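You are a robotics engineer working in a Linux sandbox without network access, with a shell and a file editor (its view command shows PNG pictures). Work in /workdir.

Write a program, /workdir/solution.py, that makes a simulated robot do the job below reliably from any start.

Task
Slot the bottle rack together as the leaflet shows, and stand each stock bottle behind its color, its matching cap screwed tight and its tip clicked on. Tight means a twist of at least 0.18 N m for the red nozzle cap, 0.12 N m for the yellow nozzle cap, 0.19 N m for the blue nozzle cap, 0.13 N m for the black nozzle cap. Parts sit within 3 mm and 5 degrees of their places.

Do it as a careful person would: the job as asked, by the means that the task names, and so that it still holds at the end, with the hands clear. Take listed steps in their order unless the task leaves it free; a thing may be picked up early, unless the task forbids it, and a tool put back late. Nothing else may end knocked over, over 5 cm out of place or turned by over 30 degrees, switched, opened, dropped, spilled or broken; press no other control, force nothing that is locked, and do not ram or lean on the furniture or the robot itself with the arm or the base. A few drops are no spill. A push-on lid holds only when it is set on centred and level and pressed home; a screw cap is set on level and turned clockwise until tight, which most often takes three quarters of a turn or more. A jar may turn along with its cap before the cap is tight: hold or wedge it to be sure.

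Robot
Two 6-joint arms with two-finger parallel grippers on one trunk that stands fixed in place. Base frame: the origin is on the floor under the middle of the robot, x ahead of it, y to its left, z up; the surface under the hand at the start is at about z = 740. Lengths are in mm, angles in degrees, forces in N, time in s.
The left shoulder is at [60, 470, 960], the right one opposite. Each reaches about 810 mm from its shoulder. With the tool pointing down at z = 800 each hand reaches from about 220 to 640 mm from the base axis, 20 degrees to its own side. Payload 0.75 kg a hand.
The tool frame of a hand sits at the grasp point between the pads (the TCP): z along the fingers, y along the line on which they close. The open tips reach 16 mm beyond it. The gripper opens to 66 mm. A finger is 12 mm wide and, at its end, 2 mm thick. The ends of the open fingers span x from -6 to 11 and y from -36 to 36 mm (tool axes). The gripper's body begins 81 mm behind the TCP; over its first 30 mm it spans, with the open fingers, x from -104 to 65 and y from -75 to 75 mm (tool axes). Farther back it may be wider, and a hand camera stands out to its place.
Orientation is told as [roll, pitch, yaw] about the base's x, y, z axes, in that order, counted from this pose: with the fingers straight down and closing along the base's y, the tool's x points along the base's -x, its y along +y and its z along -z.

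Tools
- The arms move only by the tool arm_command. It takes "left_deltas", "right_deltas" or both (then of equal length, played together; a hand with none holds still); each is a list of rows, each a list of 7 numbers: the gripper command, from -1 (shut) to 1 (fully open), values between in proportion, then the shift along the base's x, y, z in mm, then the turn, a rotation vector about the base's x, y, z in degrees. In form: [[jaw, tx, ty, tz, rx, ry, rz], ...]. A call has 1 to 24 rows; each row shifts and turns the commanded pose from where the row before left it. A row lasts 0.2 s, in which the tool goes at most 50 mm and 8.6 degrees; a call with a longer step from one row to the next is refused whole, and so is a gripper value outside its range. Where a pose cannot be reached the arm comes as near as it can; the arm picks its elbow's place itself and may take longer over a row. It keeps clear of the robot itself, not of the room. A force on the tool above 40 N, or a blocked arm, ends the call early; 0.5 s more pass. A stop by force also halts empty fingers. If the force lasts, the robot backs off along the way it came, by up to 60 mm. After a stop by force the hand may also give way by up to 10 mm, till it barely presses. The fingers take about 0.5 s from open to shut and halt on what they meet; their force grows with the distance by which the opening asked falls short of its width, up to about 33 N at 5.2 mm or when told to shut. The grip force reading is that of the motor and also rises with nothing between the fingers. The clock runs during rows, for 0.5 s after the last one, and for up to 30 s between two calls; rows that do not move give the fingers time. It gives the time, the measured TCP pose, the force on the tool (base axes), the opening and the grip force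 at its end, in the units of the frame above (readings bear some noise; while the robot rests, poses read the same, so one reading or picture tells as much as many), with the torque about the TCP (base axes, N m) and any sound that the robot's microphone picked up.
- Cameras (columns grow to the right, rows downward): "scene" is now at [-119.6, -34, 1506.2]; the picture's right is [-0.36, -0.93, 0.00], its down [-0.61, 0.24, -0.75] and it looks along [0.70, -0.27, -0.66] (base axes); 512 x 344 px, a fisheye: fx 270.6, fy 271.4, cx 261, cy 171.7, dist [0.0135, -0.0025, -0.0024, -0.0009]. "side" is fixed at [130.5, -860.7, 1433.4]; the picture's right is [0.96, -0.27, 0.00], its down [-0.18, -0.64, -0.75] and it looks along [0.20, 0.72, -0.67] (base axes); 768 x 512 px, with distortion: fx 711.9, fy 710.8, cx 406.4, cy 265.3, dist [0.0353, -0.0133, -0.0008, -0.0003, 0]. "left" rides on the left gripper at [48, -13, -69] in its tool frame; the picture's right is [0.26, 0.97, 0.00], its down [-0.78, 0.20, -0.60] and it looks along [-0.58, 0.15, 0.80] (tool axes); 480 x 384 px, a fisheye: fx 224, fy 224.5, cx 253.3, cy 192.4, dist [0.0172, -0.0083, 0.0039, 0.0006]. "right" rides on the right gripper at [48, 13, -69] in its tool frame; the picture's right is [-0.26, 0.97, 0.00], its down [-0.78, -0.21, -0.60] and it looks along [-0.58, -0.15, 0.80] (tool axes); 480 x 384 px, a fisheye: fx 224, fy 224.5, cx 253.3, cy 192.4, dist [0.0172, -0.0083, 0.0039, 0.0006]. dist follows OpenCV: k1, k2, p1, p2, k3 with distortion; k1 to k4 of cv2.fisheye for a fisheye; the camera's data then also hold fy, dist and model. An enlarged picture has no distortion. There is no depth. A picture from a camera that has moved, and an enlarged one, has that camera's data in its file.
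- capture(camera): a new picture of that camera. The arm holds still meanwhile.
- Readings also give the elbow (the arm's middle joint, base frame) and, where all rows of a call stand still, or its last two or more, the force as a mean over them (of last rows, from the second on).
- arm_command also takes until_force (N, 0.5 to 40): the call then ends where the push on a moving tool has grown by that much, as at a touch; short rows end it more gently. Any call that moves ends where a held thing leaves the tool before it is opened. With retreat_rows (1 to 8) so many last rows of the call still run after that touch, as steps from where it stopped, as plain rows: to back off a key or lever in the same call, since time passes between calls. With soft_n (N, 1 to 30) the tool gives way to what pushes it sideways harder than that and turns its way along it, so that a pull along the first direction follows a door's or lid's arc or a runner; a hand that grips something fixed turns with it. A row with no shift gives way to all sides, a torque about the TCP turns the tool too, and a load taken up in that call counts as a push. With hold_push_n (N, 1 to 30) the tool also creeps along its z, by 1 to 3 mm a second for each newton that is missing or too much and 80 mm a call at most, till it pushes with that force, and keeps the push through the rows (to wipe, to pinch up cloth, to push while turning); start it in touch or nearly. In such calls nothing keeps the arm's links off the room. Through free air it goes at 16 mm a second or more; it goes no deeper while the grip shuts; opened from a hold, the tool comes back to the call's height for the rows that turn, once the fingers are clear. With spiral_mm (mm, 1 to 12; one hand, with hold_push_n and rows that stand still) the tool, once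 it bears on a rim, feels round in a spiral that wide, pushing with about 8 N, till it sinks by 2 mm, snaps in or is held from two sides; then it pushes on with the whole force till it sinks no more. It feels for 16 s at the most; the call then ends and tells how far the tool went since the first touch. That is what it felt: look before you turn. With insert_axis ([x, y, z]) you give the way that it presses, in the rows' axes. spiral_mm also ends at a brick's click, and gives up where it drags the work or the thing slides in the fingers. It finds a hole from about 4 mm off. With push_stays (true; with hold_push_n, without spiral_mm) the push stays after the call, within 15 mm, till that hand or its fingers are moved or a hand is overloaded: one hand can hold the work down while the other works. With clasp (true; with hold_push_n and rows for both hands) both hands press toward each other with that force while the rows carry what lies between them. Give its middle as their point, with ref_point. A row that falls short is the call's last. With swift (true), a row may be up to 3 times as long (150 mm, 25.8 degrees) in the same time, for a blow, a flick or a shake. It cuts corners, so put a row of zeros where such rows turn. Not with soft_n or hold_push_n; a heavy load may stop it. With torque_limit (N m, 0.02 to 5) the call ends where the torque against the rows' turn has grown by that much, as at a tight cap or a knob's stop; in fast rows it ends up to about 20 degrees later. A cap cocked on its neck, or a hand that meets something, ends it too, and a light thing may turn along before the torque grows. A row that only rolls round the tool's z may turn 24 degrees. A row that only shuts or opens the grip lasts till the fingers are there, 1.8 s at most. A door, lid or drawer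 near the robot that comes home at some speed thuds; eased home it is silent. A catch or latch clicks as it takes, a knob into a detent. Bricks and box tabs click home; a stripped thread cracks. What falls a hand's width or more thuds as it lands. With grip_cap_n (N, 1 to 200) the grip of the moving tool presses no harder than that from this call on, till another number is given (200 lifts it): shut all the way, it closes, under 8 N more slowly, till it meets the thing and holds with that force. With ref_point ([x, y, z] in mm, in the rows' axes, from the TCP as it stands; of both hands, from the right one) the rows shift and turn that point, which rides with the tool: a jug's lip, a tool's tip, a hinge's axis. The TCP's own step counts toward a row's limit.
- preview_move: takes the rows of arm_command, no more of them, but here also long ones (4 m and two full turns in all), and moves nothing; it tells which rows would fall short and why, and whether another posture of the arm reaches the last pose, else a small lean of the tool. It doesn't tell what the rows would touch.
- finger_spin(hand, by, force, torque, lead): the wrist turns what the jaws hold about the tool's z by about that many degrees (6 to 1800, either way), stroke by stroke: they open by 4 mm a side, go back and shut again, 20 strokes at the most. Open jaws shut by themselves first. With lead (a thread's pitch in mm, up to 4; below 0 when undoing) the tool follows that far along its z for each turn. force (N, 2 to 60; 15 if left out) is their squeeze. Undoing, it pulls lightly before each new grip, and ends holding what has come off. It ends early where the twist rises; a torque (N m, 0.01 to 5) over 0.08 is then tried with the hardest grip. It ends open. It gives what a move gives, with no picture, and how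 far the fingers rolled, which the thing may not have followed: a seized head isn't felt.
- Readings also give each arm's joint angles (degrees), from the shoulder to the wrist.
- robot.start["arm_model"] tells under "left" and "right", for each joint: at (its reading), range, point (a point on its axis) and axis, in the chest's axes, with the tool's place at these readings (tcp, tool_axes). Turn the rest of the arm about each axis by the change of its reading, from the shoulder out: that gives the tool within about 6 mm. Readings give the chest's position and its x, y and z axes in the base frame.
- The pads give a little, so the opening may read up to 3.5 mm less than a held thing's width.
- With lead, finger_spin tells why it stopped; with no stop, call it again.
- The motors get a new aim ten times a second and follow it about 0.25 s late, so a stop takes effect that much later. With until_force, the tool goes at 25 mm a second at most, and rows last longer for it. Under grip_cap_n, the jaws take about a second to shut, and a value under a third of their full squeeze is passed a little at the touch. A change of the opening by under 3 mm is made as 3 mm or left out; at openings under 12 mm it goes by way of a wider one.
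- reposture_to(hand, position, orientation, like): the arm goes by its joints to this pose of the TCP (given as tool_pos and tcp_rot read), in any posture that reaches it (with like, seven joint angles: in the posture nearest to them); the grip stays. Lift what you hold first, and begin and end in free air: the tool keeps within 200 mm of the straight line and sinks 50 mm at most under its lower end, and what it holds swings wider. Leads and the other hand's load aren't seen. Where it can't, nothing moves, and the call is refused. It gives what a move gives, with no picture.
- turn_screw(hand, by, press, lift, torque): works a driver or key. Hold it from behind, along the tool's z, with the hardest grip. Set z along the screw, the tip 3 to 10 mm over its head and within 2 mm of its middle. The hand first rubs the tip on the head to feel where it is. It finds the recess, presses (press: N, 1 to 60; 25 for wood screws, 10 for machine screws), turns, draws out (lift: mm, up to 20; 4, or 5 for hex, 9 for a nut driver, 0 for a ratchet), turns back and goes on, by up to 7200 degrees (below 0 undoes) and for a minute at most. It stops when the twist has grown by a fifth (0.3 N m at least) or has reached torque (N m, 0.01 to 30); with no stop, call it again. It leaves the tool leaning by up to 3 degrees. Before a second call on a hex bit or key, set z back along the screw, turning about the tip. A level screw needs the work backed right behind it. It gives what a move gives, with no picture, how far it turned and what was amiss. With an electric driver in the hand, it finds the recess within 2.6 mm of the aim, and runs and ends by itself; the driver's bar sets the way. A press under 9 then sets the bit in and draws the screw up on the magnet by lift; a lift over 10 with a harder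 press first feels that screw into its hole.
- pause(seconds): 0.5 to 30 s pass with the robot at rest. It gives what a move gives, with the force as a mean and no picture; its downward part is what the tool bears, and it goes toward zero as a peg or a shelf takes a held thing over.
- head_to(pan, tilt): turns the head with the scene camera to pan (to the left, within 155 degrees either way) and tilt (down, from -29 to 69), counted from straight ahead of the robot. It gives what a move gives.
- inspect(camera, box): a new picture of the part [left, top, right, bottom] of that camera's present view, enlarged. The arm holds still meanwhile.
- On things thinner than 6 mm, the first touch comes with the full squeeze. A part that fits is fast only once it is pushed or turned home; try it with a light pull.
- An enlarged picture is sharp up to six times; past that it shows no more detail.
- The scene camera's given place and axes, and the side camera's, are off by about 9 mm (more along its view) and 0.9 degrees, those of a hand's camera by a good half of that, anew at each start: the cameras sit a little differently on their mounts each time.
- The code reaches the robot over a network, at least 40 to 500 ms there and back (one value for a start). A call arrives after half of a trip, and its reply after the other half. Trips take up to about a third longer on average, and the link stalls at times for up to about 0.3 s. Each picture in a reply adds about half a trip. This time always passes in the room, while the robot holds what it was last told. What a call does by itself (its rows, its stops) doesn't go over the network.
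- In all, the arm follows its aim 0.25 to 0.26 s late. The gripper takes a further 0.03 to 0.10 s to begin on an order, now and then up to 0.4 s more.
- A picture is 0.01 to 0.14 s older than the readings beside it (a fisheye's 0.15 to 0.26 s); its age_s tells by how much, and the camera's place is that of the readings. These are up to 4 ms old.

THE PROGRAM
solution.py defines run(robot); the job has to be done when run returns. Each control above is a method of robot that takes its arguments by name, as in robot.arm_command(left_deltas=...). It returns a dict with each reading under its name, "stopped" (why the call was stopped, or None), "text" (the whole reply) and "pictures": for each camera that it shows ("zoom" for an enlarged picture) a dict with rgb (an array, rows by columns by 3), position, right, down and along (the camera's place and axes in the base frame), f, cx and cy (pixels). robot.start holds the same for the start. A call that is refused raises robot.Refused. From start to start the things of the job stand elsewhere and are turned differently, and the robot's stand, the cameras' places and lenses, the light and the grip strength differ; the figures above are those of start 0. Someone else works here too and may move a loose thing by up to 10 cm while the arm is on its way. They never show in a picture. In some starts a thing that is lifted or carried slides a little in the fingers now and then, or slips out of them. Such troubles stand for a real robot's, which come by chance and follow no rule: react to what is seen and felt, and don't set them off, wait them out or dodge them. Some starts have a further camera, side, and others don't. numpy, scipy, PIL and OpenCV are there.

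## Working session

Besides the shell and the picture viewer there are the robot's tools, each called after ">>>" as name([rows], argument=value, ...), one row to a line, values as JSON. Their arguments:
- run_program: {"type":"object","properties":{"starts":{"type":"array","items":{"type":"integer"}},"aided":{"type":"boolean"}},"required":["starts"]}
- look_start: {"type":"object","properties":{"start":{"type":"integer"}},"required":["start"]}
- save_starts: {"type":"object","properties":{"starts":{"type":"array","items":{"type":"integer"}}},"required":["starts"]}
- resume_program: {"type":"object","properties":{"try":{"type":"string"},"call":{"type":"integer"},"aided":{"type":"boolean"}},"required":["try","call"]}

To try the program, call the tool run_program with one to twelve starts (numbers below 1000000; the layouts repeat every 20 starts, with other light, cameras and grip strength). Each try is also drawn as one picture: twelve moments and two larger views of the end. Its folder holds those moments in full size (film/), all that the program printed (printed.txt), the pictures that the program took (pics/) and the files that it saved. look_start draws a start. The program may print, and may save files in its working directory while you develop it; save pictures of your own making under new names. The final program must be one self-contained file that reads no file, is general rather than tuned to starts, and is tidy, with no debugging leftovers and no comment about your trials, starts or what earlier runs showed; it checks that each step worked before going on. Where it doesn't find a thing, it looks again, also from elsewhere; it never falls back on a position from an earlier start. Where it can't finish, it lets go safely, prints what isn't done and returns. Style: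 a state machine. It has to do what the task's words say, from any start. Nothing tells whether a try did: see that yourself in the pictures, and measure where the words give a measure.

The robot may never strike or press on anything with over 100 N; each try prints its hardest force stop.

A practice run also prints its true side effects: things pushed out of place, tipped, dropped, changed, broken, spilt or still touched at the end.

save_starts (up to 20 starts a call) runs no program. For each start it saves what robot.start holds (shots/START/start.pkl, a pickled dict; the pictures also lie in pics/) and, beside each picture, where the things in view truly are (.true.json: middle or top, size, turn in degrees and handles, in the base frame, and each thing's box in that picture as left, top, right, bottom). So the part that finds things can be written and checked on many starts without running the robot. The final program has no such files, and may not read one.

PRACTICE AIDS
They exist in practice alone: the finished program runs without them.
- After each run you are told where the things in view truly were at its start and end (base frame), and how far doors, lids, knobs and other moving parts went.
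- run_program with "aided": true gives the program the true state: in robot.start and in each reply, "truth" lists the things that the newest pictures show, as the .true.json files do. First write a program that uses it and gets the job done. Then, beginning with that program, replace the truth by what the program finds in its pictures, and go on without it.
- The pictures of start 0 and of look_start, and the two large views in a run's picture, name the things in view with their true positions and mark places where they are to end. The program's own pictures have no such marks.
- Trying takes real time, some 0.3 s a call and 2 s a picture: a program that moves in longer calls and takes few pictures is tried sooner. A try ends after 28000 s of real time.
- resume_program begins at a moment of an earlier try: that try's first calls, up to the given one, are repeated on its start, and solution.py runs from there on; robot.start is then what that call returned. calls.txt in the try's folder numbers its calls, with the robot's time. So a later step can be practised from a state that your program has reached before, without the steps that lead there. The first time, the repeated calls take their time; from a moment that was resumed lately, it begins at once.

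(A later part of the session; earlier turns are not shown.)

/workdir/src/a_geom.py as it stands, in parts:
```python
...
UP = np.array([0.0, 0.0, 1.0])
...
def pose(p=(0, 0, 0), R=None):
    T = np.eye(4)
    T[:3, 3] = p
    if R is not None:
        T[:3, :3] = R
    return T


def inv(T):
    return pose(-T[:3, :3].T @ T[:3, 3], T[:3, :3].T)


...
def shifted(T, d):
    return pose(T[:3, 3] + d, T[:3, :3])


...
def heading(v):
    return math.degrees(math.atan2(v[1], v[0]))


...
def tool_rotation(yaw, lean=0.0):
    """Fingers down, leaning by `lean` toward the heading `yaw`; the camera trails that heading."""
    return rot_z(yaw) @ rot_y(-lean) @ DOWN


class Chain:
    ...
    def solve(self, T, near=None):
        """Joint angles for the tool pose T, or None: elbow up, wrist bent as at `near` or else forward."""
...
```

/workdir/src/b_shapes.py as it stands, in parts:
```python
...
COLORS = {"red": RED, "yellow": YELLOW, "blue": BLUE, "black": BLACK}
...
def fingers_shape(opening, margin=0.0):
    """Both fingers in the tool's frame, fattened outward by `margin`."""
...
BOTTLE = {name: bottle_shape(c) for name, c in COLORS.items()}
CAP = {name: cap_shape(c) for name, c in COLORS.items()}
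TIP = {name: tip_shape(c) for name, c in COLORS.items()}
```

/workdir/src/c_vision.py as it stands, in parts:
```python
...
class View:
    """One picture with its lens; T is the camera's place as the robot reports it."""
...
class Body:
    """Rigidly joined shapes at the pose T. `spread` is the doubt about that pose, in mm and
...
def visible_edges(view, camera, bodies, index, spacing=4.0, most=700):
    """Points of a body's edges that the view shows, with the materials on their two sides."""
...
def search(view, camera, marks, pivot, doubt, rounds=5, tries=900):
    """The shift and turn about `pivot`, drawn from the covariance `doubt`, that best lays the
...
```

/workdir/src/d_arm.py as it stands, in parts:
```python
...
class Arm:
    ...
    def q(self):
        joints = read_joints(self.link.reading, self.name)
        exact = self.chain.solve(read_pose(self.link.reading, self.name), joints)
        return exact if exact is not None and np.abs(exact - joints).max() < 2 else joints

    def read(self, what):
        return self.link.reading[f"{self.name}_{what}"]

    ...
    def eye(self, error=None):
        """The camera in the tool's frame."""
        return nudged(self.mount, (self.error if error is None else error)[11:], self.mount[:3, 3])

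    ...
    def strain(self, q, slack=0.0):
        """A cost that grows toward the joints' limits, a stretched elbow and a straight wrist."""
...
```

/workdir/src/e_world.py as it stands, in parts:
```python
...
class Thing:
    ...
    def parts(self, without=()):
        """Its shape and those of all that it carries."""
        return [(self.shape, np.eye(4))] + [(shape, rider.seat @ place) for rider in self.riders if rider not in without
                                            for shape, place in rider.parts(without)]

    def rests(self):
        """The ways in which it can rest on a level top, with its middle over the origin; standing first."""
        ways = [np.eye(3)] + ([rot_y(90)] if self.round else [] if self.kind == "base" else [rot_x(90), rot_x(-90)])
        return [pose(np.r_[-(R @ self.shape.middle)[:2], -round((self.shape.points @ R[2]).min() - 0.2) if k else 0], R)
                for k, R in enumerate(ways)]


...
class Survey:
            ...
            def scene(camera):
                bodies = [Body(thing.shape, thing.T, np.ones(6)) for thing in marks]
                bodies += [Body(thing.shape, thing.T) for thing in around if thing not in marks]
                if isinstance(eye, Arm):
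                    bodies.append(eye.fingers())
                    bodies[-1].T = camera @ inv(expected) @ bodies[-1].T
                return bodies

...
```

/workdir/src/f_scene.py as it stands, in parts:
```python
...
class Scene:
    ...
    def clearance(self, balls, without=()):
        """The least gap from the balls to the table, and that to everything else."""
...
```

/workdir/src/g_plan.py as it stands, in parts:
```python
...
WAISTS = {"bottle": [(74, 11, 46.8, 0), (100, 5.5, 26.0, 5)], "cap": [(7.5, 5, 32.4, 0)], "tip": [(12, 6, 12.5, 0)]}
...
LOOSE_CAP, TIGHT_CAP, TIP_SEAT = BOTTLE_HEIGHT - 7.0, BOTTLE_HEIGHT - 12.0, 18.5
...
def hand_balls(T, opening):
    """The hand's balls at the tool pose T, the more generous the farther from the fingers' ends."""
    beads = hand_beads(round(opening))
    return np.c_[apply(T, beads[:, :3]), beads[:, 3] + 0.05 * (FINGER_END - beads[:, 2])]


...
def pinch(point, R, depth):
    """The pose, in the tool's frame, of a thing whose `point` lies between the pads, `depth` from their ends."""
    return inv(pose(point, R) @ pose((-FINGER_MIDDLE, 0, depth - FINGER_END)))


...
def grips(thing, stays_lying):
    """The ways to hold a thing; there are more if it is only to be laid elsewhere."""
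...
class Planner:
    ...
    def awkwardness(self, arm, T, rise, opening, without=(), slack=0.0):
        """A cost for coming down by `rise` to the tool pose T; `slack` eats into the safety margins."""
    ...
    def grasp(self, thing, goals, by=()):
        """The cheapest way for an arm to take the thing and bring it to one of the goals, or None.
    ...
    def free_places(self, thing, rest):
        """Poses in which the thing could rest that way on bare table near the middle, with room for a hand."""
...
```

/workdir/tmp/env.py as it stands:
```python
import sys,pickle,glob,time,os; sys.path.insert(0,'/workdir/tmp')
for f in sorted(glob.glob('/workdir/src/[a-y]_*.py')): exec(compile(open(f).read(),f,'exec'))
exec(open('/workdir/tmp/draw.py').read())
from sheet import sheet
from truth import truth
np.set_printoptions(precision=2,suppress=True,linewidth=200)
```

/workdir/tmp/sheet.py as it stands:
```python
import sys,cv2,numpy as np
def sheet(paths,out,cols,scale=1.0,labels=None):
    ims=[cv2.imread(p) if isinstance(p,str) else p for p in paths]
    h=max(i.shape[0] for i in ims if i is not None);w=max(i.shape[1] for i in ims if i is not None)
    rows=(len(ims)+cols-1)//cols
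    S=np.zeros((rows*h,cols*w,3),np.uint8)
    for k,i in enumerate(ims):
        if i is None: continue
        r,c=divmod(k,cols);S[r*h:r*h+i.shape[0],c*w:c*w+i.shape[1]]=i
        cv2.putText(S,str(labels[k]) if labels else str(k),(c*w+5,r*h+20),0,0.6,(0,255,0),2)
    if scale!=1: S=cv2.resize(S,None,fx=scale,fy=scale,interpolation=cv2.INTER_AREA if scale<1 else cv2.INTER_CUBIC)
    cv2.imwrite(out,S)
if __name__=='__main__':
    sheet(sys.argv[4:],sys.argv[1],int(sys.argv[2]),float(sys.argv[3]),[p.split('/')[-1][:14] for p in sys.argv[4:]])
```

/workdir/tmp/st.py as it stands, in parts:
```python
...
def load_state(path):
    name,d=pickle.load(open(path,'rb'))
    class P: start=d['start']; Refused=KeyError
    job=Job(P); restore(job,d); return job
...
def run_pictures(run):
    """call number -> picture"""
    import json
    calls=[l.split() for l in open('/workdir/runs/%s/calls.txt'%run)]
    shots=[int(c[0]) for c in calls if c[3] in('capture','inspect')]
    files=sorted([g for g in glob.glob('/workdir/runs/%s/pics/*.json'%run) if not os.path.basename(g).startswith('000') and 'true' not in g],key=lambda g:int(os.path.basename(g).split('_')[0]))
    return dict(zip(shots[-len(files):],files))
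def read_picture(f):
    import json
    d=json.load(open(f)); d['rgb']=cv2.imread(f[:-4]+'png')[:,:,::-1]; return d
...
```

```bash
cd /workdir && sed -n '600,690p' runs/050_start316/log.txt | cut -c1-330; echo; sed -n '603,626p' runs/050_start279/log.txt | cut -c1-330
```

```text
[921 1670] STATE TAKE click the yellow tip on 
[921 1670] plan yellow tip 0 right 11.0 12.5 [  38.   46.   87.   15.   84. -162.] [ 62.  47.  60. -10.  34.  19.] 40
[923 1677]   look yellow tip 1.00/29 [-1.5 -0.5  0.2  0.  -0.   0. ] [17]
[925 1680]   look yellow tip 1.00/36 [ 0.7  0.3  0.1  0.  -0.  -0. ] [22]
[932 1689]   shut yellow tip 11.7 33.1
[934 1693] STATE FIT click the yellow tip on 
[937 1701]   look base 0.88/152 [ 0.6  0.1 -0.   0.3 -0.2 -0.1] | yellow bottle 0.82/40 [ 0.3 -0.3  0.6 -0.2  0.  -0.1] | yellow cap 0.87/90 [ 0.2  0.2  0.3 -0.4  0.4 -0.1] | HELD 0.96/26 [-0.4 -0.  -0.7  0.1  2.   0.1] SLID [135, 146]
[937 1701]   BIAS tip [ 0.7 -0.2  0.1] [ 0.7 -0.2  0.1]
[938 1704]   go 22.0 [-2.  -0.7 20.4  0.2  0.3 -0.2] [7.9, 13.8, -1.5]
[939 1704]   look base 0.79/173 [-0.9 -0.5  0.6  0.2 -0.1  0.3] | yellow bottle 0.87/53 [-1.1 -0.2  1.  -0.2  0.4  0.3] | yellow cap 0.85/92 [-0.5  0.4  1.  -0.5  0.6  0.3] | HELD 0.96/24 [-0.  -0.   0.1  0.  -0.  -0. ] [147, 154]
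[939 1704]   BIAS tip [ 0.  -0.2 -0.1] [ 0.1 -0.2 -0.1]
[945 1713]   hover [-0.6  0.5 19.1 -0.1 -0.4  0. ]
[946 1715]   go 8.0 [-0.6 -0.2 10.1 -0.2 -0.3 -0.1] [-3.6, -4.7, 4.1]
[947 1717]   go 2 [ 1.7  0.2  8.2 -0.2 -0.7  0.1] [-5.1, -9.5, 3.3]
[948 1718]   press 4 [ 0.1  0.3  4.1 -0.1  0.   0.4] [-3.5, -6.4, 8.4]
[949 1720]    REPLY arm_command {'heard': 'snap'}
[949 1720]    TEXT ['heard: snap']
[949 1720]   press 8 [-1.2 -1.4 -0.5 -0.5  0.3  0.2] [-2.7, -4.9, 10.5]
[953 1724]   look base 0.77/188 [ 0.4  0.8  0.4  0.3 -0.1 -0.1] | yellow bottle 0.84/57 [ 0.6  0.2  0.9 -0.1  0.1 -0.1] | yellow cap 0.85/72 [ 0.9  0.5  0.6 -0.1 -0.1 -0.1] | yellow tip 0.94/35 [ 0.9  0.6  1.3 -0.7 -0.3 -0.1] [146]
[954 1727] STATE CHECK click the yellow tip on 
[955 1727]   look base 0.78/164 [ 0.2 -0.2  0.   0.3 -0.2 -0.1] | yellow bottle 0.78/45 [ 0.4 -0.2  0.4 -0.1 -0.1 -0.1] | yellow cap 0.88/64 [ 0.3  0.1  0.2 -0.2 -0.1 -0.1] | yellow tip 1.00/31 [ 0.2  0.   0.2 -1.5  0.6 -0.1] [128]
[955 1727] check yellow tip [-0.1  0.1  0.7] 2.0
[955 1727] STATE CHOOSE  
[955 1727] STATE EXAMINE click the blue tip on 
[957 1731] spot blue tip [(0.9, [326.0, -144.0, 754.0], 0)]
[958 1731]   look blue tip 1.00/25 [ 0.2  0.1  0.3  0.  -0.   0.1] [15]
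[958 1731]   peg [ 6.3 20.7  7.8]
[958 1731] STATE CHOOSE  
[958 1731] STATE TAKE click the blue tip on 
[958 1731] plan blue tip 6 right 10.7 18.7 [ 52.  34. 102.   1.  44.  16.] [55. 56. 58.  1. 65. 12.] 90
[960 1738]   look blue tip 1.00/26 [-0.4  0.3  0.1 -0.  -0.   0.2] [16]
[962 1740]   look blue tip 1.00/33 [ 0.2 -0.1  0.2  0.  -0.   0. ] [20]
[966 1750]   gently 18.9 4.2
[967 1752]   shut blue tip 18.4 32.6
[969 1756] STATE PUT_ASIDE click the blue tip on 
[970 1756]   look  | HELD 0.91/23 [-1.9 -0.1 -1.2  0.  -0.3 -0. ] [12, 14]
[978 1768]   look blue tip 1.00/24 [-2.  -1.2  0.  -0.   0.   0.1] [14]
[978 1768] STATE CHOOSE  
[978 1768] STATE TAKE click the blue tip on 
[978 1768] plan blue tip 0 left 16.4 12.5 [58. 47. 77. -6. 36. 18.] [ 72.  52.  70. -52. 106. -49.] 70
[983 1785]   look blue tip 1.00/26 [ 0.5  0.1  0.3 -0.  -0.  -0.6] [16]
[985 1788]   look blue tip 1.00/30 [-0.4  0.6  0.3 -0.  -0.  -0.2] [18]
[989 1796]   gently 12.1 10.8
[990 1798]   shut blue tip 11.5 32.8
[992 1802] STATE FIT click the blue tip on 
[994 1808]   look base 1.00/7 [-0.  -0.2 -0.   0.  -0.   0.1] | blue bottle 0.00/0 [-0.  -0.2 -0.   0.  -0.   0.1] | blue cap 0.00/0 [-0.  -0.3 -0.   0.  -0.   0.1] | HELD 0.94/16 [-1.1  0.1 -0.8 -0.  -0.1  0.1] [13, 13, 12]
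[994 1808] STATE RECOVER click the blue tip on the base is not where it was
[996 1812] STATE PUT_ASIDE click the blue tip on 
[997 1812]   look  | HELD 1.00/15 [-1.1  0.1 -1.9 -0.1 -2.5  0.2] SLID [9, 9]
[1005 1829]   look blue tip 1.00/25 [ 1.6 -0.8  0.2 -0.  -0.  -0.3] [15]
[1005 1829] STATE CHOOSE  
[1005 1829] STATE TAKE click the blue tip on 
[1005 1829] plan blue tip 0 left 16.4 12.5 [58. 48. 76. -6. 36. 17.] [ 72.  52.  70. -52. 106. -49.] 70
[1007 1831]   look blue tip 1.00/27 [ 0.3  0.4  0.4 -0.  -0.  -0.3] [16]
[1009 1834]   look blue tip 1.00/31 [-0.1 -0.2  0.5 -0.  -0.1  0.1] [19]
[1018 1848]   gently 12.4 3.3
[1019 1850]   shut blue tip 11.7 31.3
[1021 1854] STATE FIT click the blue tip on 
[1023 1860]   look base 0.83/6 [ 0.3 -0.5  0.   0.  -0.   0.2] | blue bottle 0.00/0 [ 0.3 -0.6  0.   0.  -0.   0.2] | blue cap 0.00/0 [ 0.3 -0.7  0.   0.  -0.   0.2] | HELD 0.85/13 [ 0.9  0.1 -0.  -0.   0.   0. ] [8, 10, 12]
[1023 1860] STATE RECOVER click the blue tip on the base is not where it was
[1025 1865] STATE PUT_ASIDE click the blue tip on 
[1026 1865]   look  | HELD 0.92/12 [ 0.7  0.  -1.4  0.1 -5.3 -0. ] SLID [6, 6]
[1034 1882]   look blue tip 1.00/24 [ 1.2 -2.7  0.2 -0.  -0.   0.2] [14]
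[1034 1882] STATE CHOOSE  
[1034 1882] STATE TAKE click the blue tip on 
[1034 1882] plan blue tip 0 left 16.5 12.5 [58. 48. 76. -7. 36. 18.] [ 72.  52.  70. -52. 106. -49.] 70
[1036 1884]   look blue tip 1.00/25 [ 0.  -0.1  0.3 -0.  -0.  -0.3] [15]
[1038 1887]   look blue tip 1.00/31 [-0.1  0.2  0.3 -0.  -0.  -0.1] [19]
[1043 1896]   gently 12.6 2.9
[1044 1898]   shut blue tip 11.7 30.3
[1046 1902] STATE FIT click the blue tip on 
[1048 1908]   look base 1.00/8 [-0.5 -0.4 -0.   0.1 -0.   0.4] | blue bottle 0.00/0 [-0.5 -0.6 -0.   0.1 -0.   0.4] | blue cap 0.00/0 [-0.5 -0.7 -0.   0.1 -0.   0.4] | HELD 1.00/14 [-1.4  0.1 -2.7 -0.  -2.   0.1] SLID [12, 12, 13]
[1048 1908] STATE RECOVER click the blue tip on the base is not where it was
[1050 1913] STATE PUT_ASIDE click the blue tip on 
[1051 1913]   look  | HELD 0.94/16 [ 0.1  0.  -0.1 -0.  -0.   0. ] [9, 8]
[1059 1930]   look blue tip 1.00/25 [-0.4 -1.8  0.2 -0.  -0.   0.2] [15]
[1059 1930] STATE CHOOSE  
[1059 1930] STATE TAKE click the blue tip on 
[1059 1930] plan blue tip 0 left 16.5 12.5 [58. 48. 76. -7. 36. 18.] [ 72.  52.  70. -52. 106. -49.] 70
[1061 1932]   look blue tip 1.00/26 [ 0.8 -1.   0.6 -0.  -0.1 -0.3] [16]
[1063 1935]   look blue tip 1.00/30 [-1.   0.9  0.2 -0.  -0.  -0.2] [18]
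[1069 1946]   gently 12.1 11.3
[1070 1947]   shut blue tip 11.7 31.7
[1072 1951] STATE FIT click the blue tip on 
[1074 1957]   look base 0.83/6 [-0.2 -0.5 -0.   0.  -0.   0. ] | blue bottle 0.00/0 [-0.2 -0.6 -0.   0.  -0.   0. ] | blue cap 0.00/0 [-0.2 -0.6 -0.   0.  -0.   0. ] | HELD 0.88/16 [-0.3  0.  -0.2 -0.  -0.   0. ] [10, 11, 11]
[1074 1957] STATE RECOVER click the blue tip on the base is not where it was
[1076 1962] STATE FINISH click the blue tip on 
[1077 1962]   look  | HELD 0.88/16 [-0.4 -0.  -1.5  0.1 -3.5  0.2] SLID [7, 8]
[1085 1979]   look blue tip 1.00/24 [ 1.  -0.8  0.2 -0.  -0.  -0. ] [14]
[1087 1988] END

[940 1841] STATE TAKE click the yellow tip on 
[940 1841] plan yellow tip 0 left 17.0 12.5 [58. 48. 76. -7. 38. 19.] [ 67.  57.  58. -57. 108. -54.] 70
[945 1859]   look yellow tip 1.00/28 [ 0.8 -0.8  0.1 -0.  -0.  -0.3] [17]
[947 1862]   look yellow tip 1.00/34 [ 0.   0.   0.6 -0.1 -0.1 -0.2] [20]
[955 1876]   gently 12.2 2.9
[956 1878]   shut yellow tip 11.8 22.9
[958 1882] STATE FIT click the yellow tip on 
[960 1888]   look base 0.88/8 [ 0.1 -0.6  0.  -0.  -0.  -0. ] | yellow bottle 0.00/0 [ 0.1 -0.6  0.  -0.  -0.  -0. ] | yellow cap 0.00/0 [ 0.1 -0.6  0.  -0.  -0.  -0. ] | HELD 0.95/21 [-0.  -0.1  0.3  0.  -0.1  0. ] [15, 16, 15]
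[960 1888]   BIAS tip [0.1 1.4 2.8] [0.2 1.7 2.9]
[960 1888] STATE RECOVER click the yellow tip on the base is not where it was
[962 1893] STATE PUT_ASIDE click the yellow tip on 
[963 1893]   look  | HELD 0.95/21 [-0.3 -0.2  0.   0.1 -0.7 -0. ] [12, 11]
[971 1911]   look yellow tip 1.00/26 [ 2.  -0.8 -0.1 -0.  -0.   0.3] [16]
[971 1911] STATE CHOOSE  
[971 1911] STATE TAKE click the yellow tip on 
[971 1911] plan yellow tip 0 left 17.0 12.5 [58. 48. 75. -7. 38. 20.] [ 67.  57.  58. -57. 108. -54.] 70
[973 1913]   look yellow tip 1.00/28 [ 0.1 -0.  -0.1 -0.  -0.  -0.2] [17]
[975 1916]   look yellow tip 0.94/35 [-0.2 -0.   0.5 -0.1 -0.1  0.2] [19]
[979 1925]   gently 12.2 8.4
[980 1927]   shut yellow tip 11.8 23.4
[982 1931] STATE FIT click the yellow tip on 
[984 1937]   look base 0.85/20 [ 0.2 -1.4  0.2 -0.  -0.1  0. ] | yellow bottle 0.86/7 [ 0.7 -1.2  0.2 -0.1  0.1  0. ] | yellow cap 0.86/7 [ 0.8 -1.   0.2 -0.2  0.1  0. ] | HELD 0.92/24 [-0.5 -0.1  0.3  0.   0.4  0.1] [28, 29]
[984 1937]   BIAS tip [-0.9  0.3  2.3] [-1.   0.3  2.8]
[985 1941]   go 22.0 [ 1.5  0.5 21.4 -0.3 -0.3  0.2] [-6.0, 13.5, 2.5]
```

```bash
cd /workdir && python tmp/sheet.py tmp/o.png 2 0.8 runs/050_start316/o0994.jpg runs/050_start316/o1023.jpg runs/050_start279/o0960.jpg runs/050_start316/o0936.jpg; ls runs/050_start316/o09[3-9]*
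```

```text
runs/050_start316/o0937.jpg
runs/050_start316/o0939.jpg
runs/050_start316/o0953.jpg
runs/050_start316/o0955.jpg
runs/050_start316/o0958.jpg
runs/050_start316/o0960.jpg
runs/050_start316/o0962.jpg
runs/050_start316/o0970.jpg
runs/050_start316/o0978.jpg
runs/050_start316/o0983.jpg
runs/050_start316/o0985.jpg
runs/050_start316/o0994.jpg
runs/050_start316/o0997.jpg[ WARN:0@0.035] global loadsave.cpp:275 findDecoder imread_('runs/050_start316/o0936.jpg'): can't open/read file: check file path/integrity
```

```bash
cd /workdir && python tmp/sheet.py tmp/o.png 2 0.8 runs/050_start316/o0994.jpg runs/050_start316/o1023.jpg runs/050_start279/o0960.jpg runs/050_start279/o0984.jpg
```

```text
(no output)
```

View /workdir/tmp/o.png

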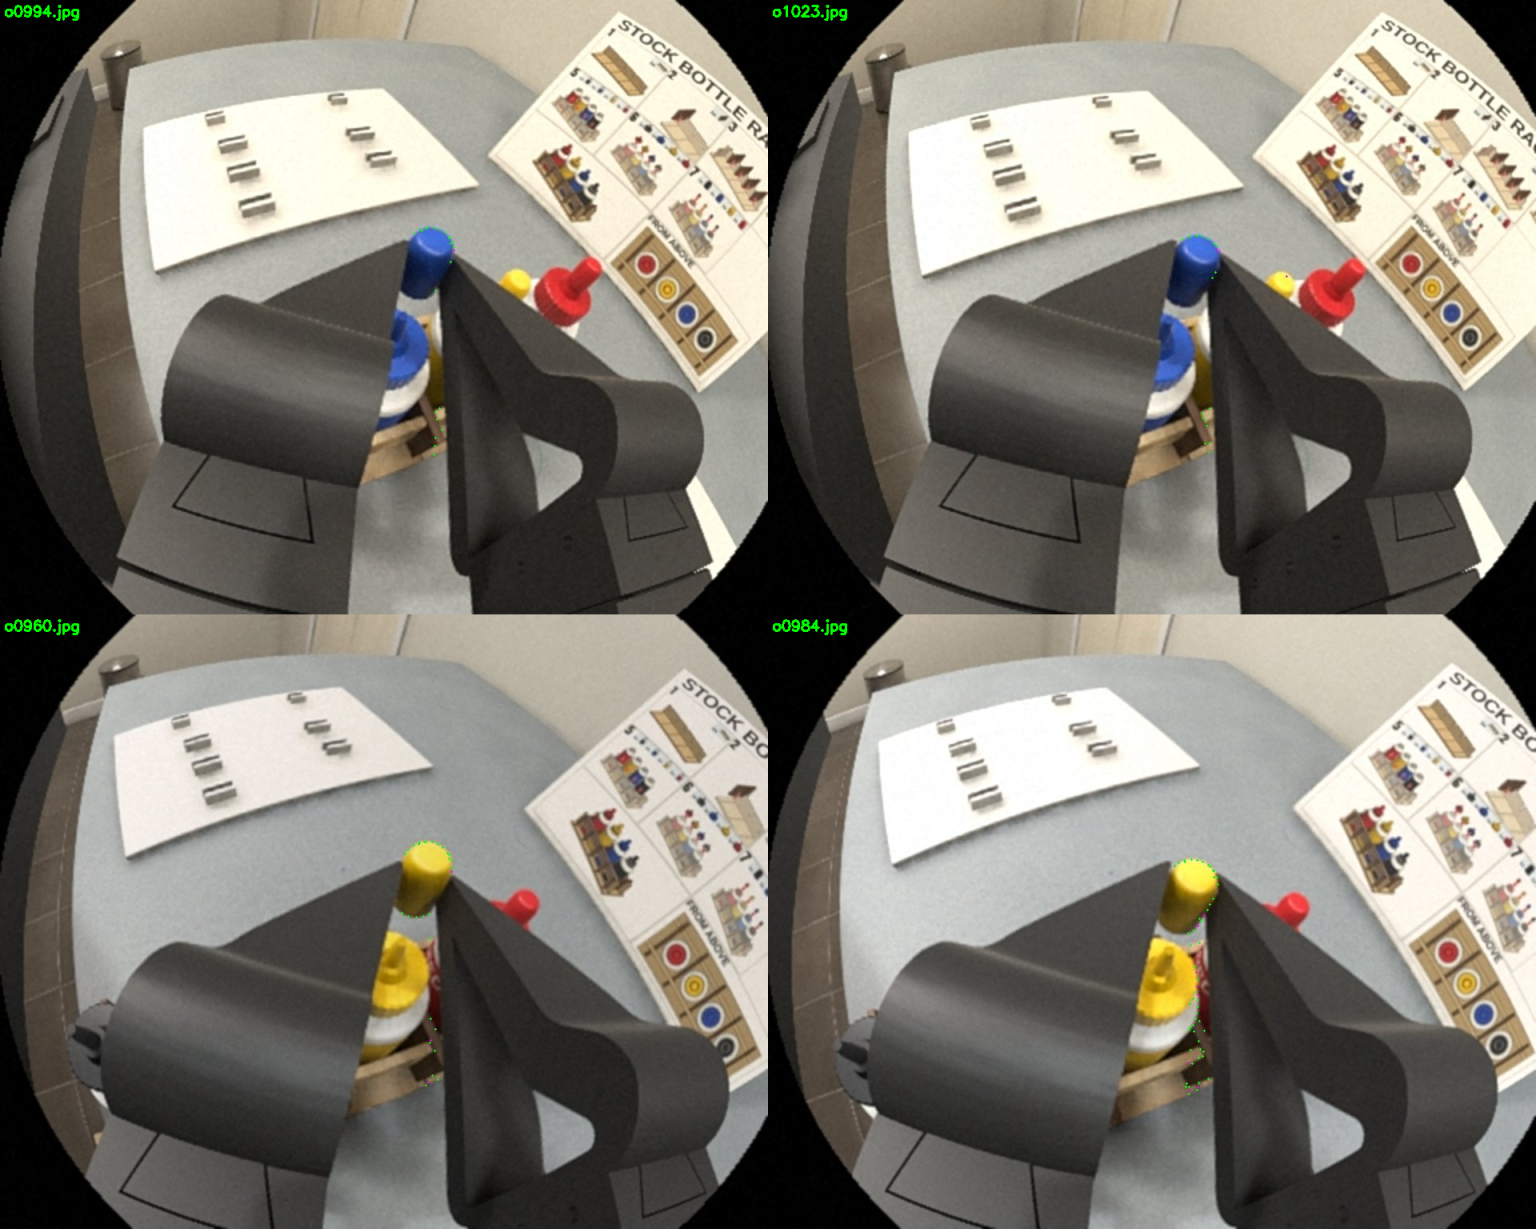

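```bash
cd /workdir && grep -n "def fingers_shape" -B8 -A48 src/b_shapes.py; for f in runs/0{41,47,50}_start*/log.txt; do awk -v f=$f '/plan .* tip 0/{p=$5" "$7" "$NF} /STATE FIT click/{w=1;next} w&&/look/{w=0; n=split($0,a,"|"); s=""; for(i=1;i<n;i++){match(a[i],/[0-9.]+\/[0-9]+/); s=s" "substr(a[i],RSTART,RLENGTH)}; split(p,q," "); if(q[3]>40) print substr(f,6,12),p,s}' $f; done
```

```text
149-        return box_gap(np.dstack([np.hypot(points[:, 0], points[:, 1]) - self.drums[:, :1], height]))
150-
151-
152-def hull_planes(points):
153-    return [(*row[:3], -row[3]) for row in np.unique(ConvexHull(points).equations.round(5), axis=0)]
154-
155-
156-@functools.lru_cache(maxsize=64)
157:def fingers_shape(opening, margin=0.0):
158-    """Both fingers in the tool's frame, fattened outward by `margin`."""
159-    pieces, edges = [], []
160-    for side in (-1, 1):
161-        def section(back):
162-            inner = opening / 2 - 0.2 + 0.09 * back
163-            outer = inner + 1.15 + 0.303 * back
164-            near, far = 8.93 + 0.216 * back, -1.0 - 0.343 * back
165-            ring = (near, inner), (far, inner), (far, outer), (near, outer)
166-            return [(x, side * y, FINGER_END - back) for x, y in ring]
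167-
168-        end = section(0)
169-        knuckle = [(x, side * (opening / 2 + y), z) for y in (4.5, 27)
170-                   for x, z in ((18, -27), (30, -41), (33.5, -48), (30, -56), (24, -80), (-24, -80), (-24, -45))]
171-        for corners in (end + section(66), knuckle):
172-            pieces.append([(*p[:3], p[3] + (margin if p[1] * side > -0.9 else 0)) for p in hull_planes(corners)])
173-        edges += [(end[0], end[1]), (end[3], section(30)[3]), (end[1], section(52)[1])]
174-    shape = Faceted(BLACK, pieces, edges, step=1.0)
175-    shape.middle, shape.radius = vec(0, 0, -30), 200.0
176-    return shape
177-
178-
179-@functools.lru_cache(maxsize=64)
180-def hand_beads(opening):
181-    """Balls (x, y, z, radius) that fill the fingers, the gripper's body and the camera, in the tool's frame."""
182-    beads = []
183-    for back in (1, 6, 11, 17, 24, 32, 41, 51, 62):
184-        r = 0.6 + 0.15 * back
185-        across = np.linspace(-1 - 0.343 * back + r, 8.9 + 0.216 * back - r, 3)
186-        beads += [(x, side * (opening / 2 + 0.09 * back + r), FINGER_END - back, r) for x in across for side in (-1, 1)]
187-    knuckles = ((8, -34), (22, -48), (0, -52), (-14, -54), (16, -68), (-14, -70))
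188-    beads += [(x, side * (opening / 2 + 16), z, 12) for x, z in knuckles for side in (-1, 1)]
189-    beads += [(x, y, -88, 13) for x in (-14, 14) for y in np.linspace(-64, 64, 8)]
190-    beads += [(x, y, z, 16) for x, z in ((-52, -122), (-74, -118), (-95, -114)) for y in (-10, 10)]
191-    beads += [(x, 0, z, 14) for x, z in ((-35, -97), (-60, -97), (-90, -95))]
192-    beads += [(54, y, -77, 13) for y in (-15, 0, 15)]
193-    return np.array(beads + [(0, 0, z, 40) for z in (-120, -160, -200)], float)
194-
195-
196-FINGER_END, FINGER_MIDDLE = 16.0, 4.0
197-PITCH, SLOT, HALF_SPAN = 57.0, 6.8, 28.5
198-FLOOR_TOP, GROOVE_FLOOR, RACK_TOP = 12.0, 9.0, 62.0
199-STATIONS = [PITCH * k for k in range(-2, 3)]
200-CELLS = {name: PITCH * (k - 1.5) for k, name in enumerate(COLORS)}
201-DIVIDER_HEIGHT, RAIL_HEIGHT, BOTTLE_HEIGHT, CAP_HEIGHT, TIP_HEIGHT = 53.0, 50.0, 106.0, 33.5, 18.7
202-
203-
204-def rack_base_shape():
205-    grooves, slots = ([(x, SLOT, depth) for x in STATIONS] for depth in (FLOOR_TOP - GROOVE_FLOOR, 25.7))
041_start222 tip right 45  0.74/113 0.65/47 0.93/90
041_start223 tip right 90  0.00/0 0.48/6 0.79/119
041_start223 tip right 90  0.74/69 0.86/22 0.92/55
041_start225 tip right 55  0.91/92 0.88/28 0.86/100
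041_start231 tip right 50  0.71/45 0.67/34 0.86/97
041_start236 tip right 50  0.68/44 0.95/21 0.85/102
041_start236 tip right 45  0.90/184 0.95/22 0.91/97
041_start237 tip right 45  0.96/24 1.00/5 0.62/8
041_start238 tip right 50  0.68/56 0.74/36 0.88/94
041_start239 tip right 50  0.43/35 0.78/29 0.86/97
041_start239 tip right 50  0.50/36 0.63/30 0.90/91
047_start240 tip left 70  0.87/23 0.00/0 0.00/0
047_start244 tip left 50  0.78/160 0.36/14 0.92/24
047_start246 tip right 50  0.74/50 0.51/33 0.83/103
047_start250 tip right 50  0.79/62 0.75/40 0.83/87
047_start250 tip right 50  0.82/118 0.66/30 0.82/87
047_start253 tip right 50  0.75/52 0.64/23 0.84/99
047_start256 tip right 50  0.81/31 0.87/17 0.89/100
047_start256 tip right 45  0.91/172 0.79/20 0.88/104
047_start256 tip right 50  0.88/161 0.78/23 0.94/98
047_start258 tip right 50  0.89/55 0.89/30 0.88/92
047_start263 tip right 90  0.64/73 0.77/30 0.91/65
047_start263 tip right 90  0.59/76 0.88/25 0.92/60
050_start279 tip left 70  0.88/8 0.00/0 0.00/0
050_start279 tip left 70  0.85/20 0.86/7 0.86/7
050_start279 tip right 70  0.57/65 0.56/9 0.93/52
050_start283 tip right 90  0.00/0 0.00/0 0.95/75
050_start283 tip right 90  0.80/69 0.85/20 0.89/42
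050_start304 tip right 60  0.89/164 0.86/46 0.80/92
050_start310 tip right 50  0.80/95 0.84/58 0.82/83
050_start310 tip right 50  0.85/141 0.91/36 0.86/87
050_start313 tip right 50  0.53/38 0.49/18 0.87/98
050_start316 tip right 50  0.81/47 0.85/27 0.80/92
050_start316 tip left 70  1.00/7 0.00/0 0.00/0
050_start316 tip left 70  0.83/6 0.00/0 0.00/0
050_start316 tip left 70  1.00/8 0.00/0 0.00/0
050_start316 tip left 70  0.83/6 0.00/0 0.00/0
050_start318 tip right 50  0.74/50 0.81/33 0.78/100
050_start323 tip right 90  0.00/0 0.00/0 0.94/98
050_start323 tip right 90  0.68/78 0.82/22 0.94/38
```

```bash
cd /workdir && export OMP_NUM_THREADS=1 OPENBLAS_NUM_THREADS=1 && grep -E "plan|rack" runs/050_start283/log.txt | cut -c1-170; echo; grep -E "plan|rack" runs/050_start323/log.txt | cut -c1-170 | head -8; cat > tmp/t1.py <<'E'
exec(open('/workdir/tmp/st.py').read())
job=load_state('/workdir/runs/050_start283/state_0218.pkl')
pl=job.planner; goal=job.step.host.T@job.step.seat; part=job.step.parts[0]
print(goal[:3,3], part.middle, job.scene.base.T[:3,3], heading(job.scene.base.T[:3,0]))
for g in grips(part,False):
    for arm in pl.arms:
        T=goal@inv(g.T); q=arm.solve(T); T0=part.T@inv(g.T)
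        if q is not None: print(arm.name,round(g.cost,1),q.round(),round(arm.strain(q),1),round(arm.strain(arm.solve(shifted(T,UP*75),q)),1),np.round(job.scene.clearance(hand_balls(T,18),[part]),1),round(pl.awkwardness(arm,T0,45,24),1))
E
python tmp/t1.py; python tmp/surv.py 050_start283 050_start323
```

```text
[36 126] rack right [340.  10. 740.] -150.0 2.8302729313763897 55.486004994263794 80.75449694840357
[54 172] plan divider 0 left 7.5 6.0 [ 21.  29. 102.   2.  49.  18.] [ 47.  55.  51.   2.  73. -11.] 0
[98 247] plan divider 0 left 6.5 6.0 [ 34.  12. 132.   2.  36.  32.] [52. 53. 56.  2. 71. -6.] 0
[148 327] plan divider 0 left 6.3 6.0 [ 24.   9. 137.   2.  34.  22.] [58. 52. 57.  2. 70. -0.] 0
[181 381] plan divider 0 left 5.8 6.0 [ 13.  27. 105.   2.  48.  11.] [64. 52. 57.  2. 71.  6.] 0
[226 456] plan divider 0 left 7.9 6.0 [ 13.   7. 140.   2.  33.  10.] [70. 54. 53.  2. 73. 12.] 0
[259 517] plan rail 0 left 2.2 6.0 [ -1.  20. 120.   3.  40.  -3.] [ 61.  43.  75.   2.  62. -87.] 0
[299 585] STATE TAKE stand the red bottle in the rack 
[299 585] plan red bottle 0 right 7.3 46.8 [  16.   50.   59.   16.   90. -139.] [55. 49. 60.  1. 47. -7.] 25
[312 614] STATE FIT stand the red bottle in the rack 
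[329 642] STATE CHECK stand the red bottle in the rack 
[330 642] STATE TAKE stand the yellow bottle in the rack 
[330 642] plan yellow bottle 0 right 3.2 46.8 [ 27.  19. 113.   3.  34. -15.] [58. 44. 68. -1. 54. -4.] 15
[339 659] STATE FIT stand the yellow bottle in the rack 
[352 681] STATE CHECK stand the yellow bottle in the rack 
[353 681] STATE TAKE stand the blue bottle in the rack 
[353 681] plan blue bottle 0 right 0.3 46.8 [12. 32. 90. -1. 59.  7.] [61. 45. 66. -1. 71. -0.] 0
[367 703] STATE FIT stand the blue bottle in the rack 
[381 727] STATE CHECK stand the blue bottle in the rack 
[382 727] STATE TAKE stand the black bottle in the rack 
[382 727] plan black bottle 0 right 0.3 46.8 [ 16.  19. 112.  -1.  50.   2.] [64. 35. 83. -1. 63.  3.] 0
[390 743] STATE FIT stand the black bottle in the rack 
[402 765] STATE CHECK stand the black bottle in the rack 
[403 765] plan red cap 0 right 7.4 32.4 [ 40.  34. 105. -11.  66. 164.] [55. 46. 58.  1. 52. -7.] 25
[448 837] plan yellow cap 0 right 5.8 32.4 [  10.   22.  127.    8.   46. -164.] [58. 41. 65. -1. 60. -4.] 15
[479 888] plan blue cap 0 right 0.3 32.4 [ 42.  28. 113.  -1.  40.  -5.] [61. 42. 63. -1. 76. -0.] 0
[506 931] plan black cap 0 right 2.2 32.4 [ 26.  19. 131.  -1.  31.  -6.] [64. 32. 80. -1. 68.  3.] 0
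[828 1440] plan red tip 8 right 29.6 12.5 [ 34.  18. 140. -20.  46. -57.] [41. 60. 52. 12. 85. 36.] 70
[852 1486] plan red tip 0 right 21.9 12.5 [45. 53. 64. -1. 64. -1.] [  37.   58.   71.  104.   73. -133.] 90
[890 1546] plan yellow tip 0 right 5.9 12.5 [  30.   17.  136.    9.   42. -162.] [58. 40. 63. -1. 62. -4.] 15
[922 1600] plan blue tip 0 right 3.0 12.5 [ 45.  16. 136.  -1.  30.  -1.] [61. 41. 61. -1. 79. -0.] 0
[956 1649] plan black tip 0 right 20.4 12.5 [ 50.  24. 121.  -1.  36.  -3.] [38. 50. 91. 84. 95. 37.] 90

[36 116] rack right [340.  10. 740.] -150.0 2.8543566034387613 50.76599205269849 79.39370262963874
[60 162] plan divider 0 left 7.1 6.0 [ 21.  29. 102.   2.  49.  18.] [ 46.  54.  53.   2.  73. -11.] 0
[93 214] plan divider 0 left 5.9 6.0 [ 34.  12. 132.   2.  36.  32.] [52. 51. 58.  2. 70. -5.] 0
[128 260] plan divider 0 left 6.2 6.0 [ 24.   9. 137.   2.  34.  22.] [58. 51. 59.  2. 70.  0.] 0
[165 312] plan divider 0 left 5.5 6.0 [ 13.  27. 105.   2.  48.  11.] [64. 51. 59.  2. 70.  6.] 0
[200 360] plan divider 0 left 6.9 6.0 [ 13.   7. 140.   2.  33.  10.] [70. 52. 57.  2. 71. 12.] 0
[240 416] plan rail 0 left 2.2 6.0 [ -1.  20. 120.   2.  40.  -3.] [ 61.  42.  78.   2.  60. -87.] 0
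[281 474] STATE TAKE stand the red bottle in the rack 
[245.6  -48.26 749.13] [300.84 411.45 774.5 ] [345.27   7.07 740.13] -150.95655315824428
left 0.0 [70. 54. 53.  2. 72. 12.] 0.4 3.2 [45.3  2.8] inf
right 0.0 [ 65.  33.  94.  -1.  54. 124.] 2.6 2.6 [45.3  2.8] inf
right 4.8 [ 60.  30. 100.  13.  45. 110.] 3.3 3.1 [44.6  0.4] inf
left 4.8 [70. 45. 72. -0. 51. 14.] 0.3 0.3 [44.7  4.2] inf
right 4.8 [ 69.  38.  86. -12.  66. 133.] 3.6 3.5 [44.7  4.2] inf
right 9.6 [ 56.  29. 106.  34.  40.  89.] 4.5 4.1 [44.4 -2.7] inf
left 9.6 [71. 39. 86. -6. 31. 19.] 2.6 0.7 [44.5  5. ] inf
right 9.6 [ 73.  43.  77. -19.  78. 139.] 4.3 4.2 [44.5  5. ] inf
left 0.0 [  70.   52.   57.    2.   70. -168.] inf inf [45.3  5.1] 4.2
right 0.0 [ 66.  34.  92.  -1.  55. -55.] 1.2 1.2 [45.3  5.1] inf
left 4.8 [  71.   43.   75.   -1.   50. -166.] inf inf [44.6  6.3] 0.5
right 4.8 [ 70.  39.  85. -11.  66. -46.] 1.8 1.8 [44.6  6.3] inf
left 4.8 [  69.   66.   29.    4.   96. -169.] inf inf [44.7  2.9] 16.5
right 4.8 [ 61.  31.  99.  13.  46. -69.] 2.4 2.2 [44.7  2.9] inf
left 9.6 [  72.   38.   88.   -7.   30. -160.] 6.2 3.6 [44.4 -5.8] 0.6
right 9.6 [ 73.  45.  76. -19.  79. -41.] 2.3 2.4 [44.4 -5.8] inf
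right 9.6 [ 57.  29. 105.  33.  41. -90.] 4.4 3.8 [44.5  0.1] inf
050_start283 134 [(73, 380.0, 110.0, 172), (73, 340.0, 10.0, -150), (85, 370.0, 40.0, -143), (89, 380.0, 140.0, 158), (89, 340.0, 30.0, -135)]
050_start323 76 [(48, 340.0, 10.0, -150), (58, 360.0, 90.0, 180), (59, 370.0, 120.0, 172), (69, 370.0, 130.0, 158), (72, 370.0, 80.0, -165)]
```

View /workdir/tmp/o.png

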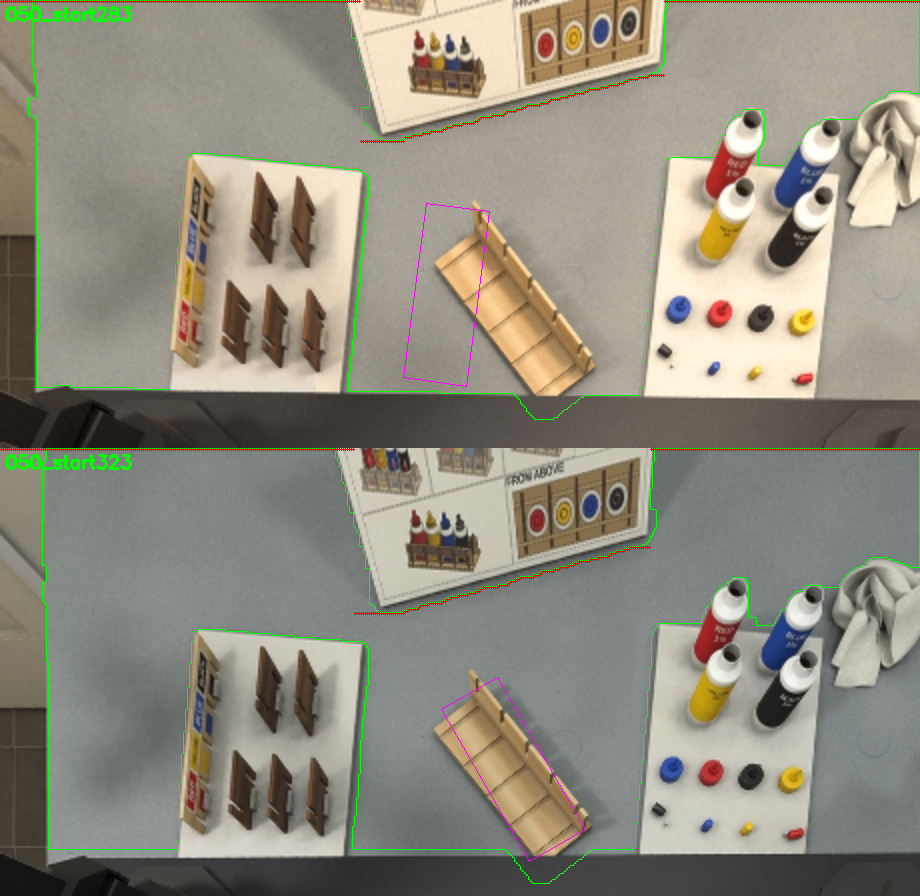

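```bash
cd /workdir && export OMP_NUM_THREADS=1 OPENBLAS_NUM_THREADS=1 && cat > tmp/t2.py <<'E'
exec(open('/workdir/tmp/st.py').read())
def note(*a): pass
import re
for run in sys.argv[1:]:
    log=open(f'/workdir/runs/{run}/log.txt').read()
    call=int(re.search(r'\[(\d+) \d+\] STATE TAKE click',log).group(1))
    job=load_state(f'/workdir/runs/{run}/state_{call:04d}.pkl'); pl=job.planner; sc=job.scene
    out=[]
    for c in COLORS:
        tip=sc.tips[c]
        if not tip.known: continue
        goal=sc.caps[c].T@pose((0,0,TIP_SEAT)); own=tip.own; res=[]
        for tip.own in pl.free_places(tip,tip.rests()[1]):
            p=pl.grasp(tip,[goal])
            if p:
                up=p.grip[:3,2]; res.append((round(p.cost),p.arm.name[0],round(math.degrees(math.atan2(up[0],-up[2])))))
        tip.own=own; out.append(f'{c} {len(res)} {sorted(res)[:2]}')
    print(run,' | '.join(out),flush=True)
E
python tmp/t2.py 050_start316 050_start283 050_start304 & python tmp/t2.py 050_start279 050_start313 050_start318; wait
```

```text
050_start316 red 10 [(16, 'r', -50), (17, 'l', 70)] | yellow 10 [(16, 'r', -50), (17, 'l', 70)] | blue 10 [(16, 'l', 70), (16, 'l', 70)] | black 10 [(16, 'l', 45), (17, 'l', 70)]
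050_start279 red 10 [(15, 'r', -50), (17, 'r', -50)] | yellow 10 [(16, 'r', -50), (17, 'l', -50)] | blue 10 [(16, 'l', 70), (16, 'r', -50)] | black 10 [(17, 'l', -50), (17, 'r', -50)]
050_start283 red 10 [(16, 'r', -50), (19, 'r', -50)] | yellow 10 [(16, 'r', -50), (19, 'r', -50)] | blue 10 [(16, 'r', -50), (19, 'r', -70)] | black 10 [(16, 'r', 35), (19, 'r', -70)]
050_start313 red 10 [(16, 'r', -50), (18, 'l', -50)] | yellow 10 [(16, 'r', -50), (17, 'l', -50)] | blue 10 [(16, 'r', -50), (17, 'l', -50)] | black 10 [(16, 'r', -50), (17, 'l', -50)]
050_start304 red 3 [(19, 'l', 70), (19, 'l', 70)] | yellow 7 [(17, 'r', -50), (21, 'l', 70)] | blue 9 [(17, 'r', -50), (18, 'r', -60)] | black 9 [(17, 'r', -60), (17, 'r', -50)]
050_start318 red 10 [(16, 'r', -50), (17, 'r', -50)] | yellow 10 [(16, 'l', 70), (16, 'r', -50)] | blue 10 [(16, 'l', -50), (16, 'l', 70)] | black 10 [(16, 'l', 45), (17, 'r', -50)]
```

```bash
cd /workdir && export OMP_NUM_THREADS=1 OPENBLAS_NUM_THREADS=1 && grep -n "def fingers" -A6 src/d_arm.py && cat > tmp/t3.py <<'E'
exec(open('/workdir/tmp/st.py').read())
def note(*a): pass
job=load_state('/workdir/runs/050_start316/state_0992.pkl'); arm=job.hands.left
view=View(read_picture(run_pictures('050_start316')[994]))
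for kind,shape,host,(h,d,w,_),hs in (('tip',TIP['red'],CAP['red'],WAISTS['tip'][0],(40+TIP_SEAT,22+TIP_SEAT)),('cap',CAP['red'],BOTTLE['red'],WAISTS['cap'][0],(32+LOOSE_CAP,14+LOOSE_CAP))):
  for lean in (-90,-70,-50,-40,-25,0,15,25,32,35,40,45,50,55,60,70,90):
    grip=pinch((0,0,h),tool_rotation(0,lean),d); r=[]
    for H in hs:
        bodies=[Body(host,grip@pose((0,0,-H)),np.ones(6)),Body(shape,grip),Body(fingers_shape(w-1,2.0),np.eye(4))]
        r.append(len(visible_edges(view,arm.eye(),bodies,0)['local']))
    print(kind,lean,r,end='; ')
  print()
E
python tmp/t3.py
```

```text
257:    def fingers(self):
258-        return Body(fingers_shape(round(max(self.read("opening"), 0.5)), 1.0), self.tool(), rides=True)
259-
260-
261-class Head:
262-    """The scene camera."""
263-
tip -90 [0, 0]; tip -70 [0, 0]; tip -50 [0, 0]; tip -40 [0, 0]; tip -25 [16, 16]; tip 0 [55, 50]; tip 15 [72, 72]; tip 25 [76, 86]; tip 32 [82, 92]; tip 35 [85, 95]; tip 40 [88, 96]; tip 45 [92, 100]; tip 50 [94, 100]; tip 55 [98, 101]; tip 60 [101, 102]; tip 70 [95, 105]; tip 90 [93, 101]; 
cap -90 [137, 119]; cap -70 [70, 55]; cap -50 [33, 34]; cap -40 [12, 15]; cap -25 [16, 22]; cap 0 [58, 49]; cap 15 [99, 84]; cap 25 [123, 121]; cap 32 [152, 147]; cap 35 [149, 149]; cap 40 [146, 142]; cap 45 [144, 141]; cap 50 [141, 141]; cap 55 [142, 161]; cap 60 [149, 166]; cap 70 [147, 141]; cap 90 [126, 139]; 
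```

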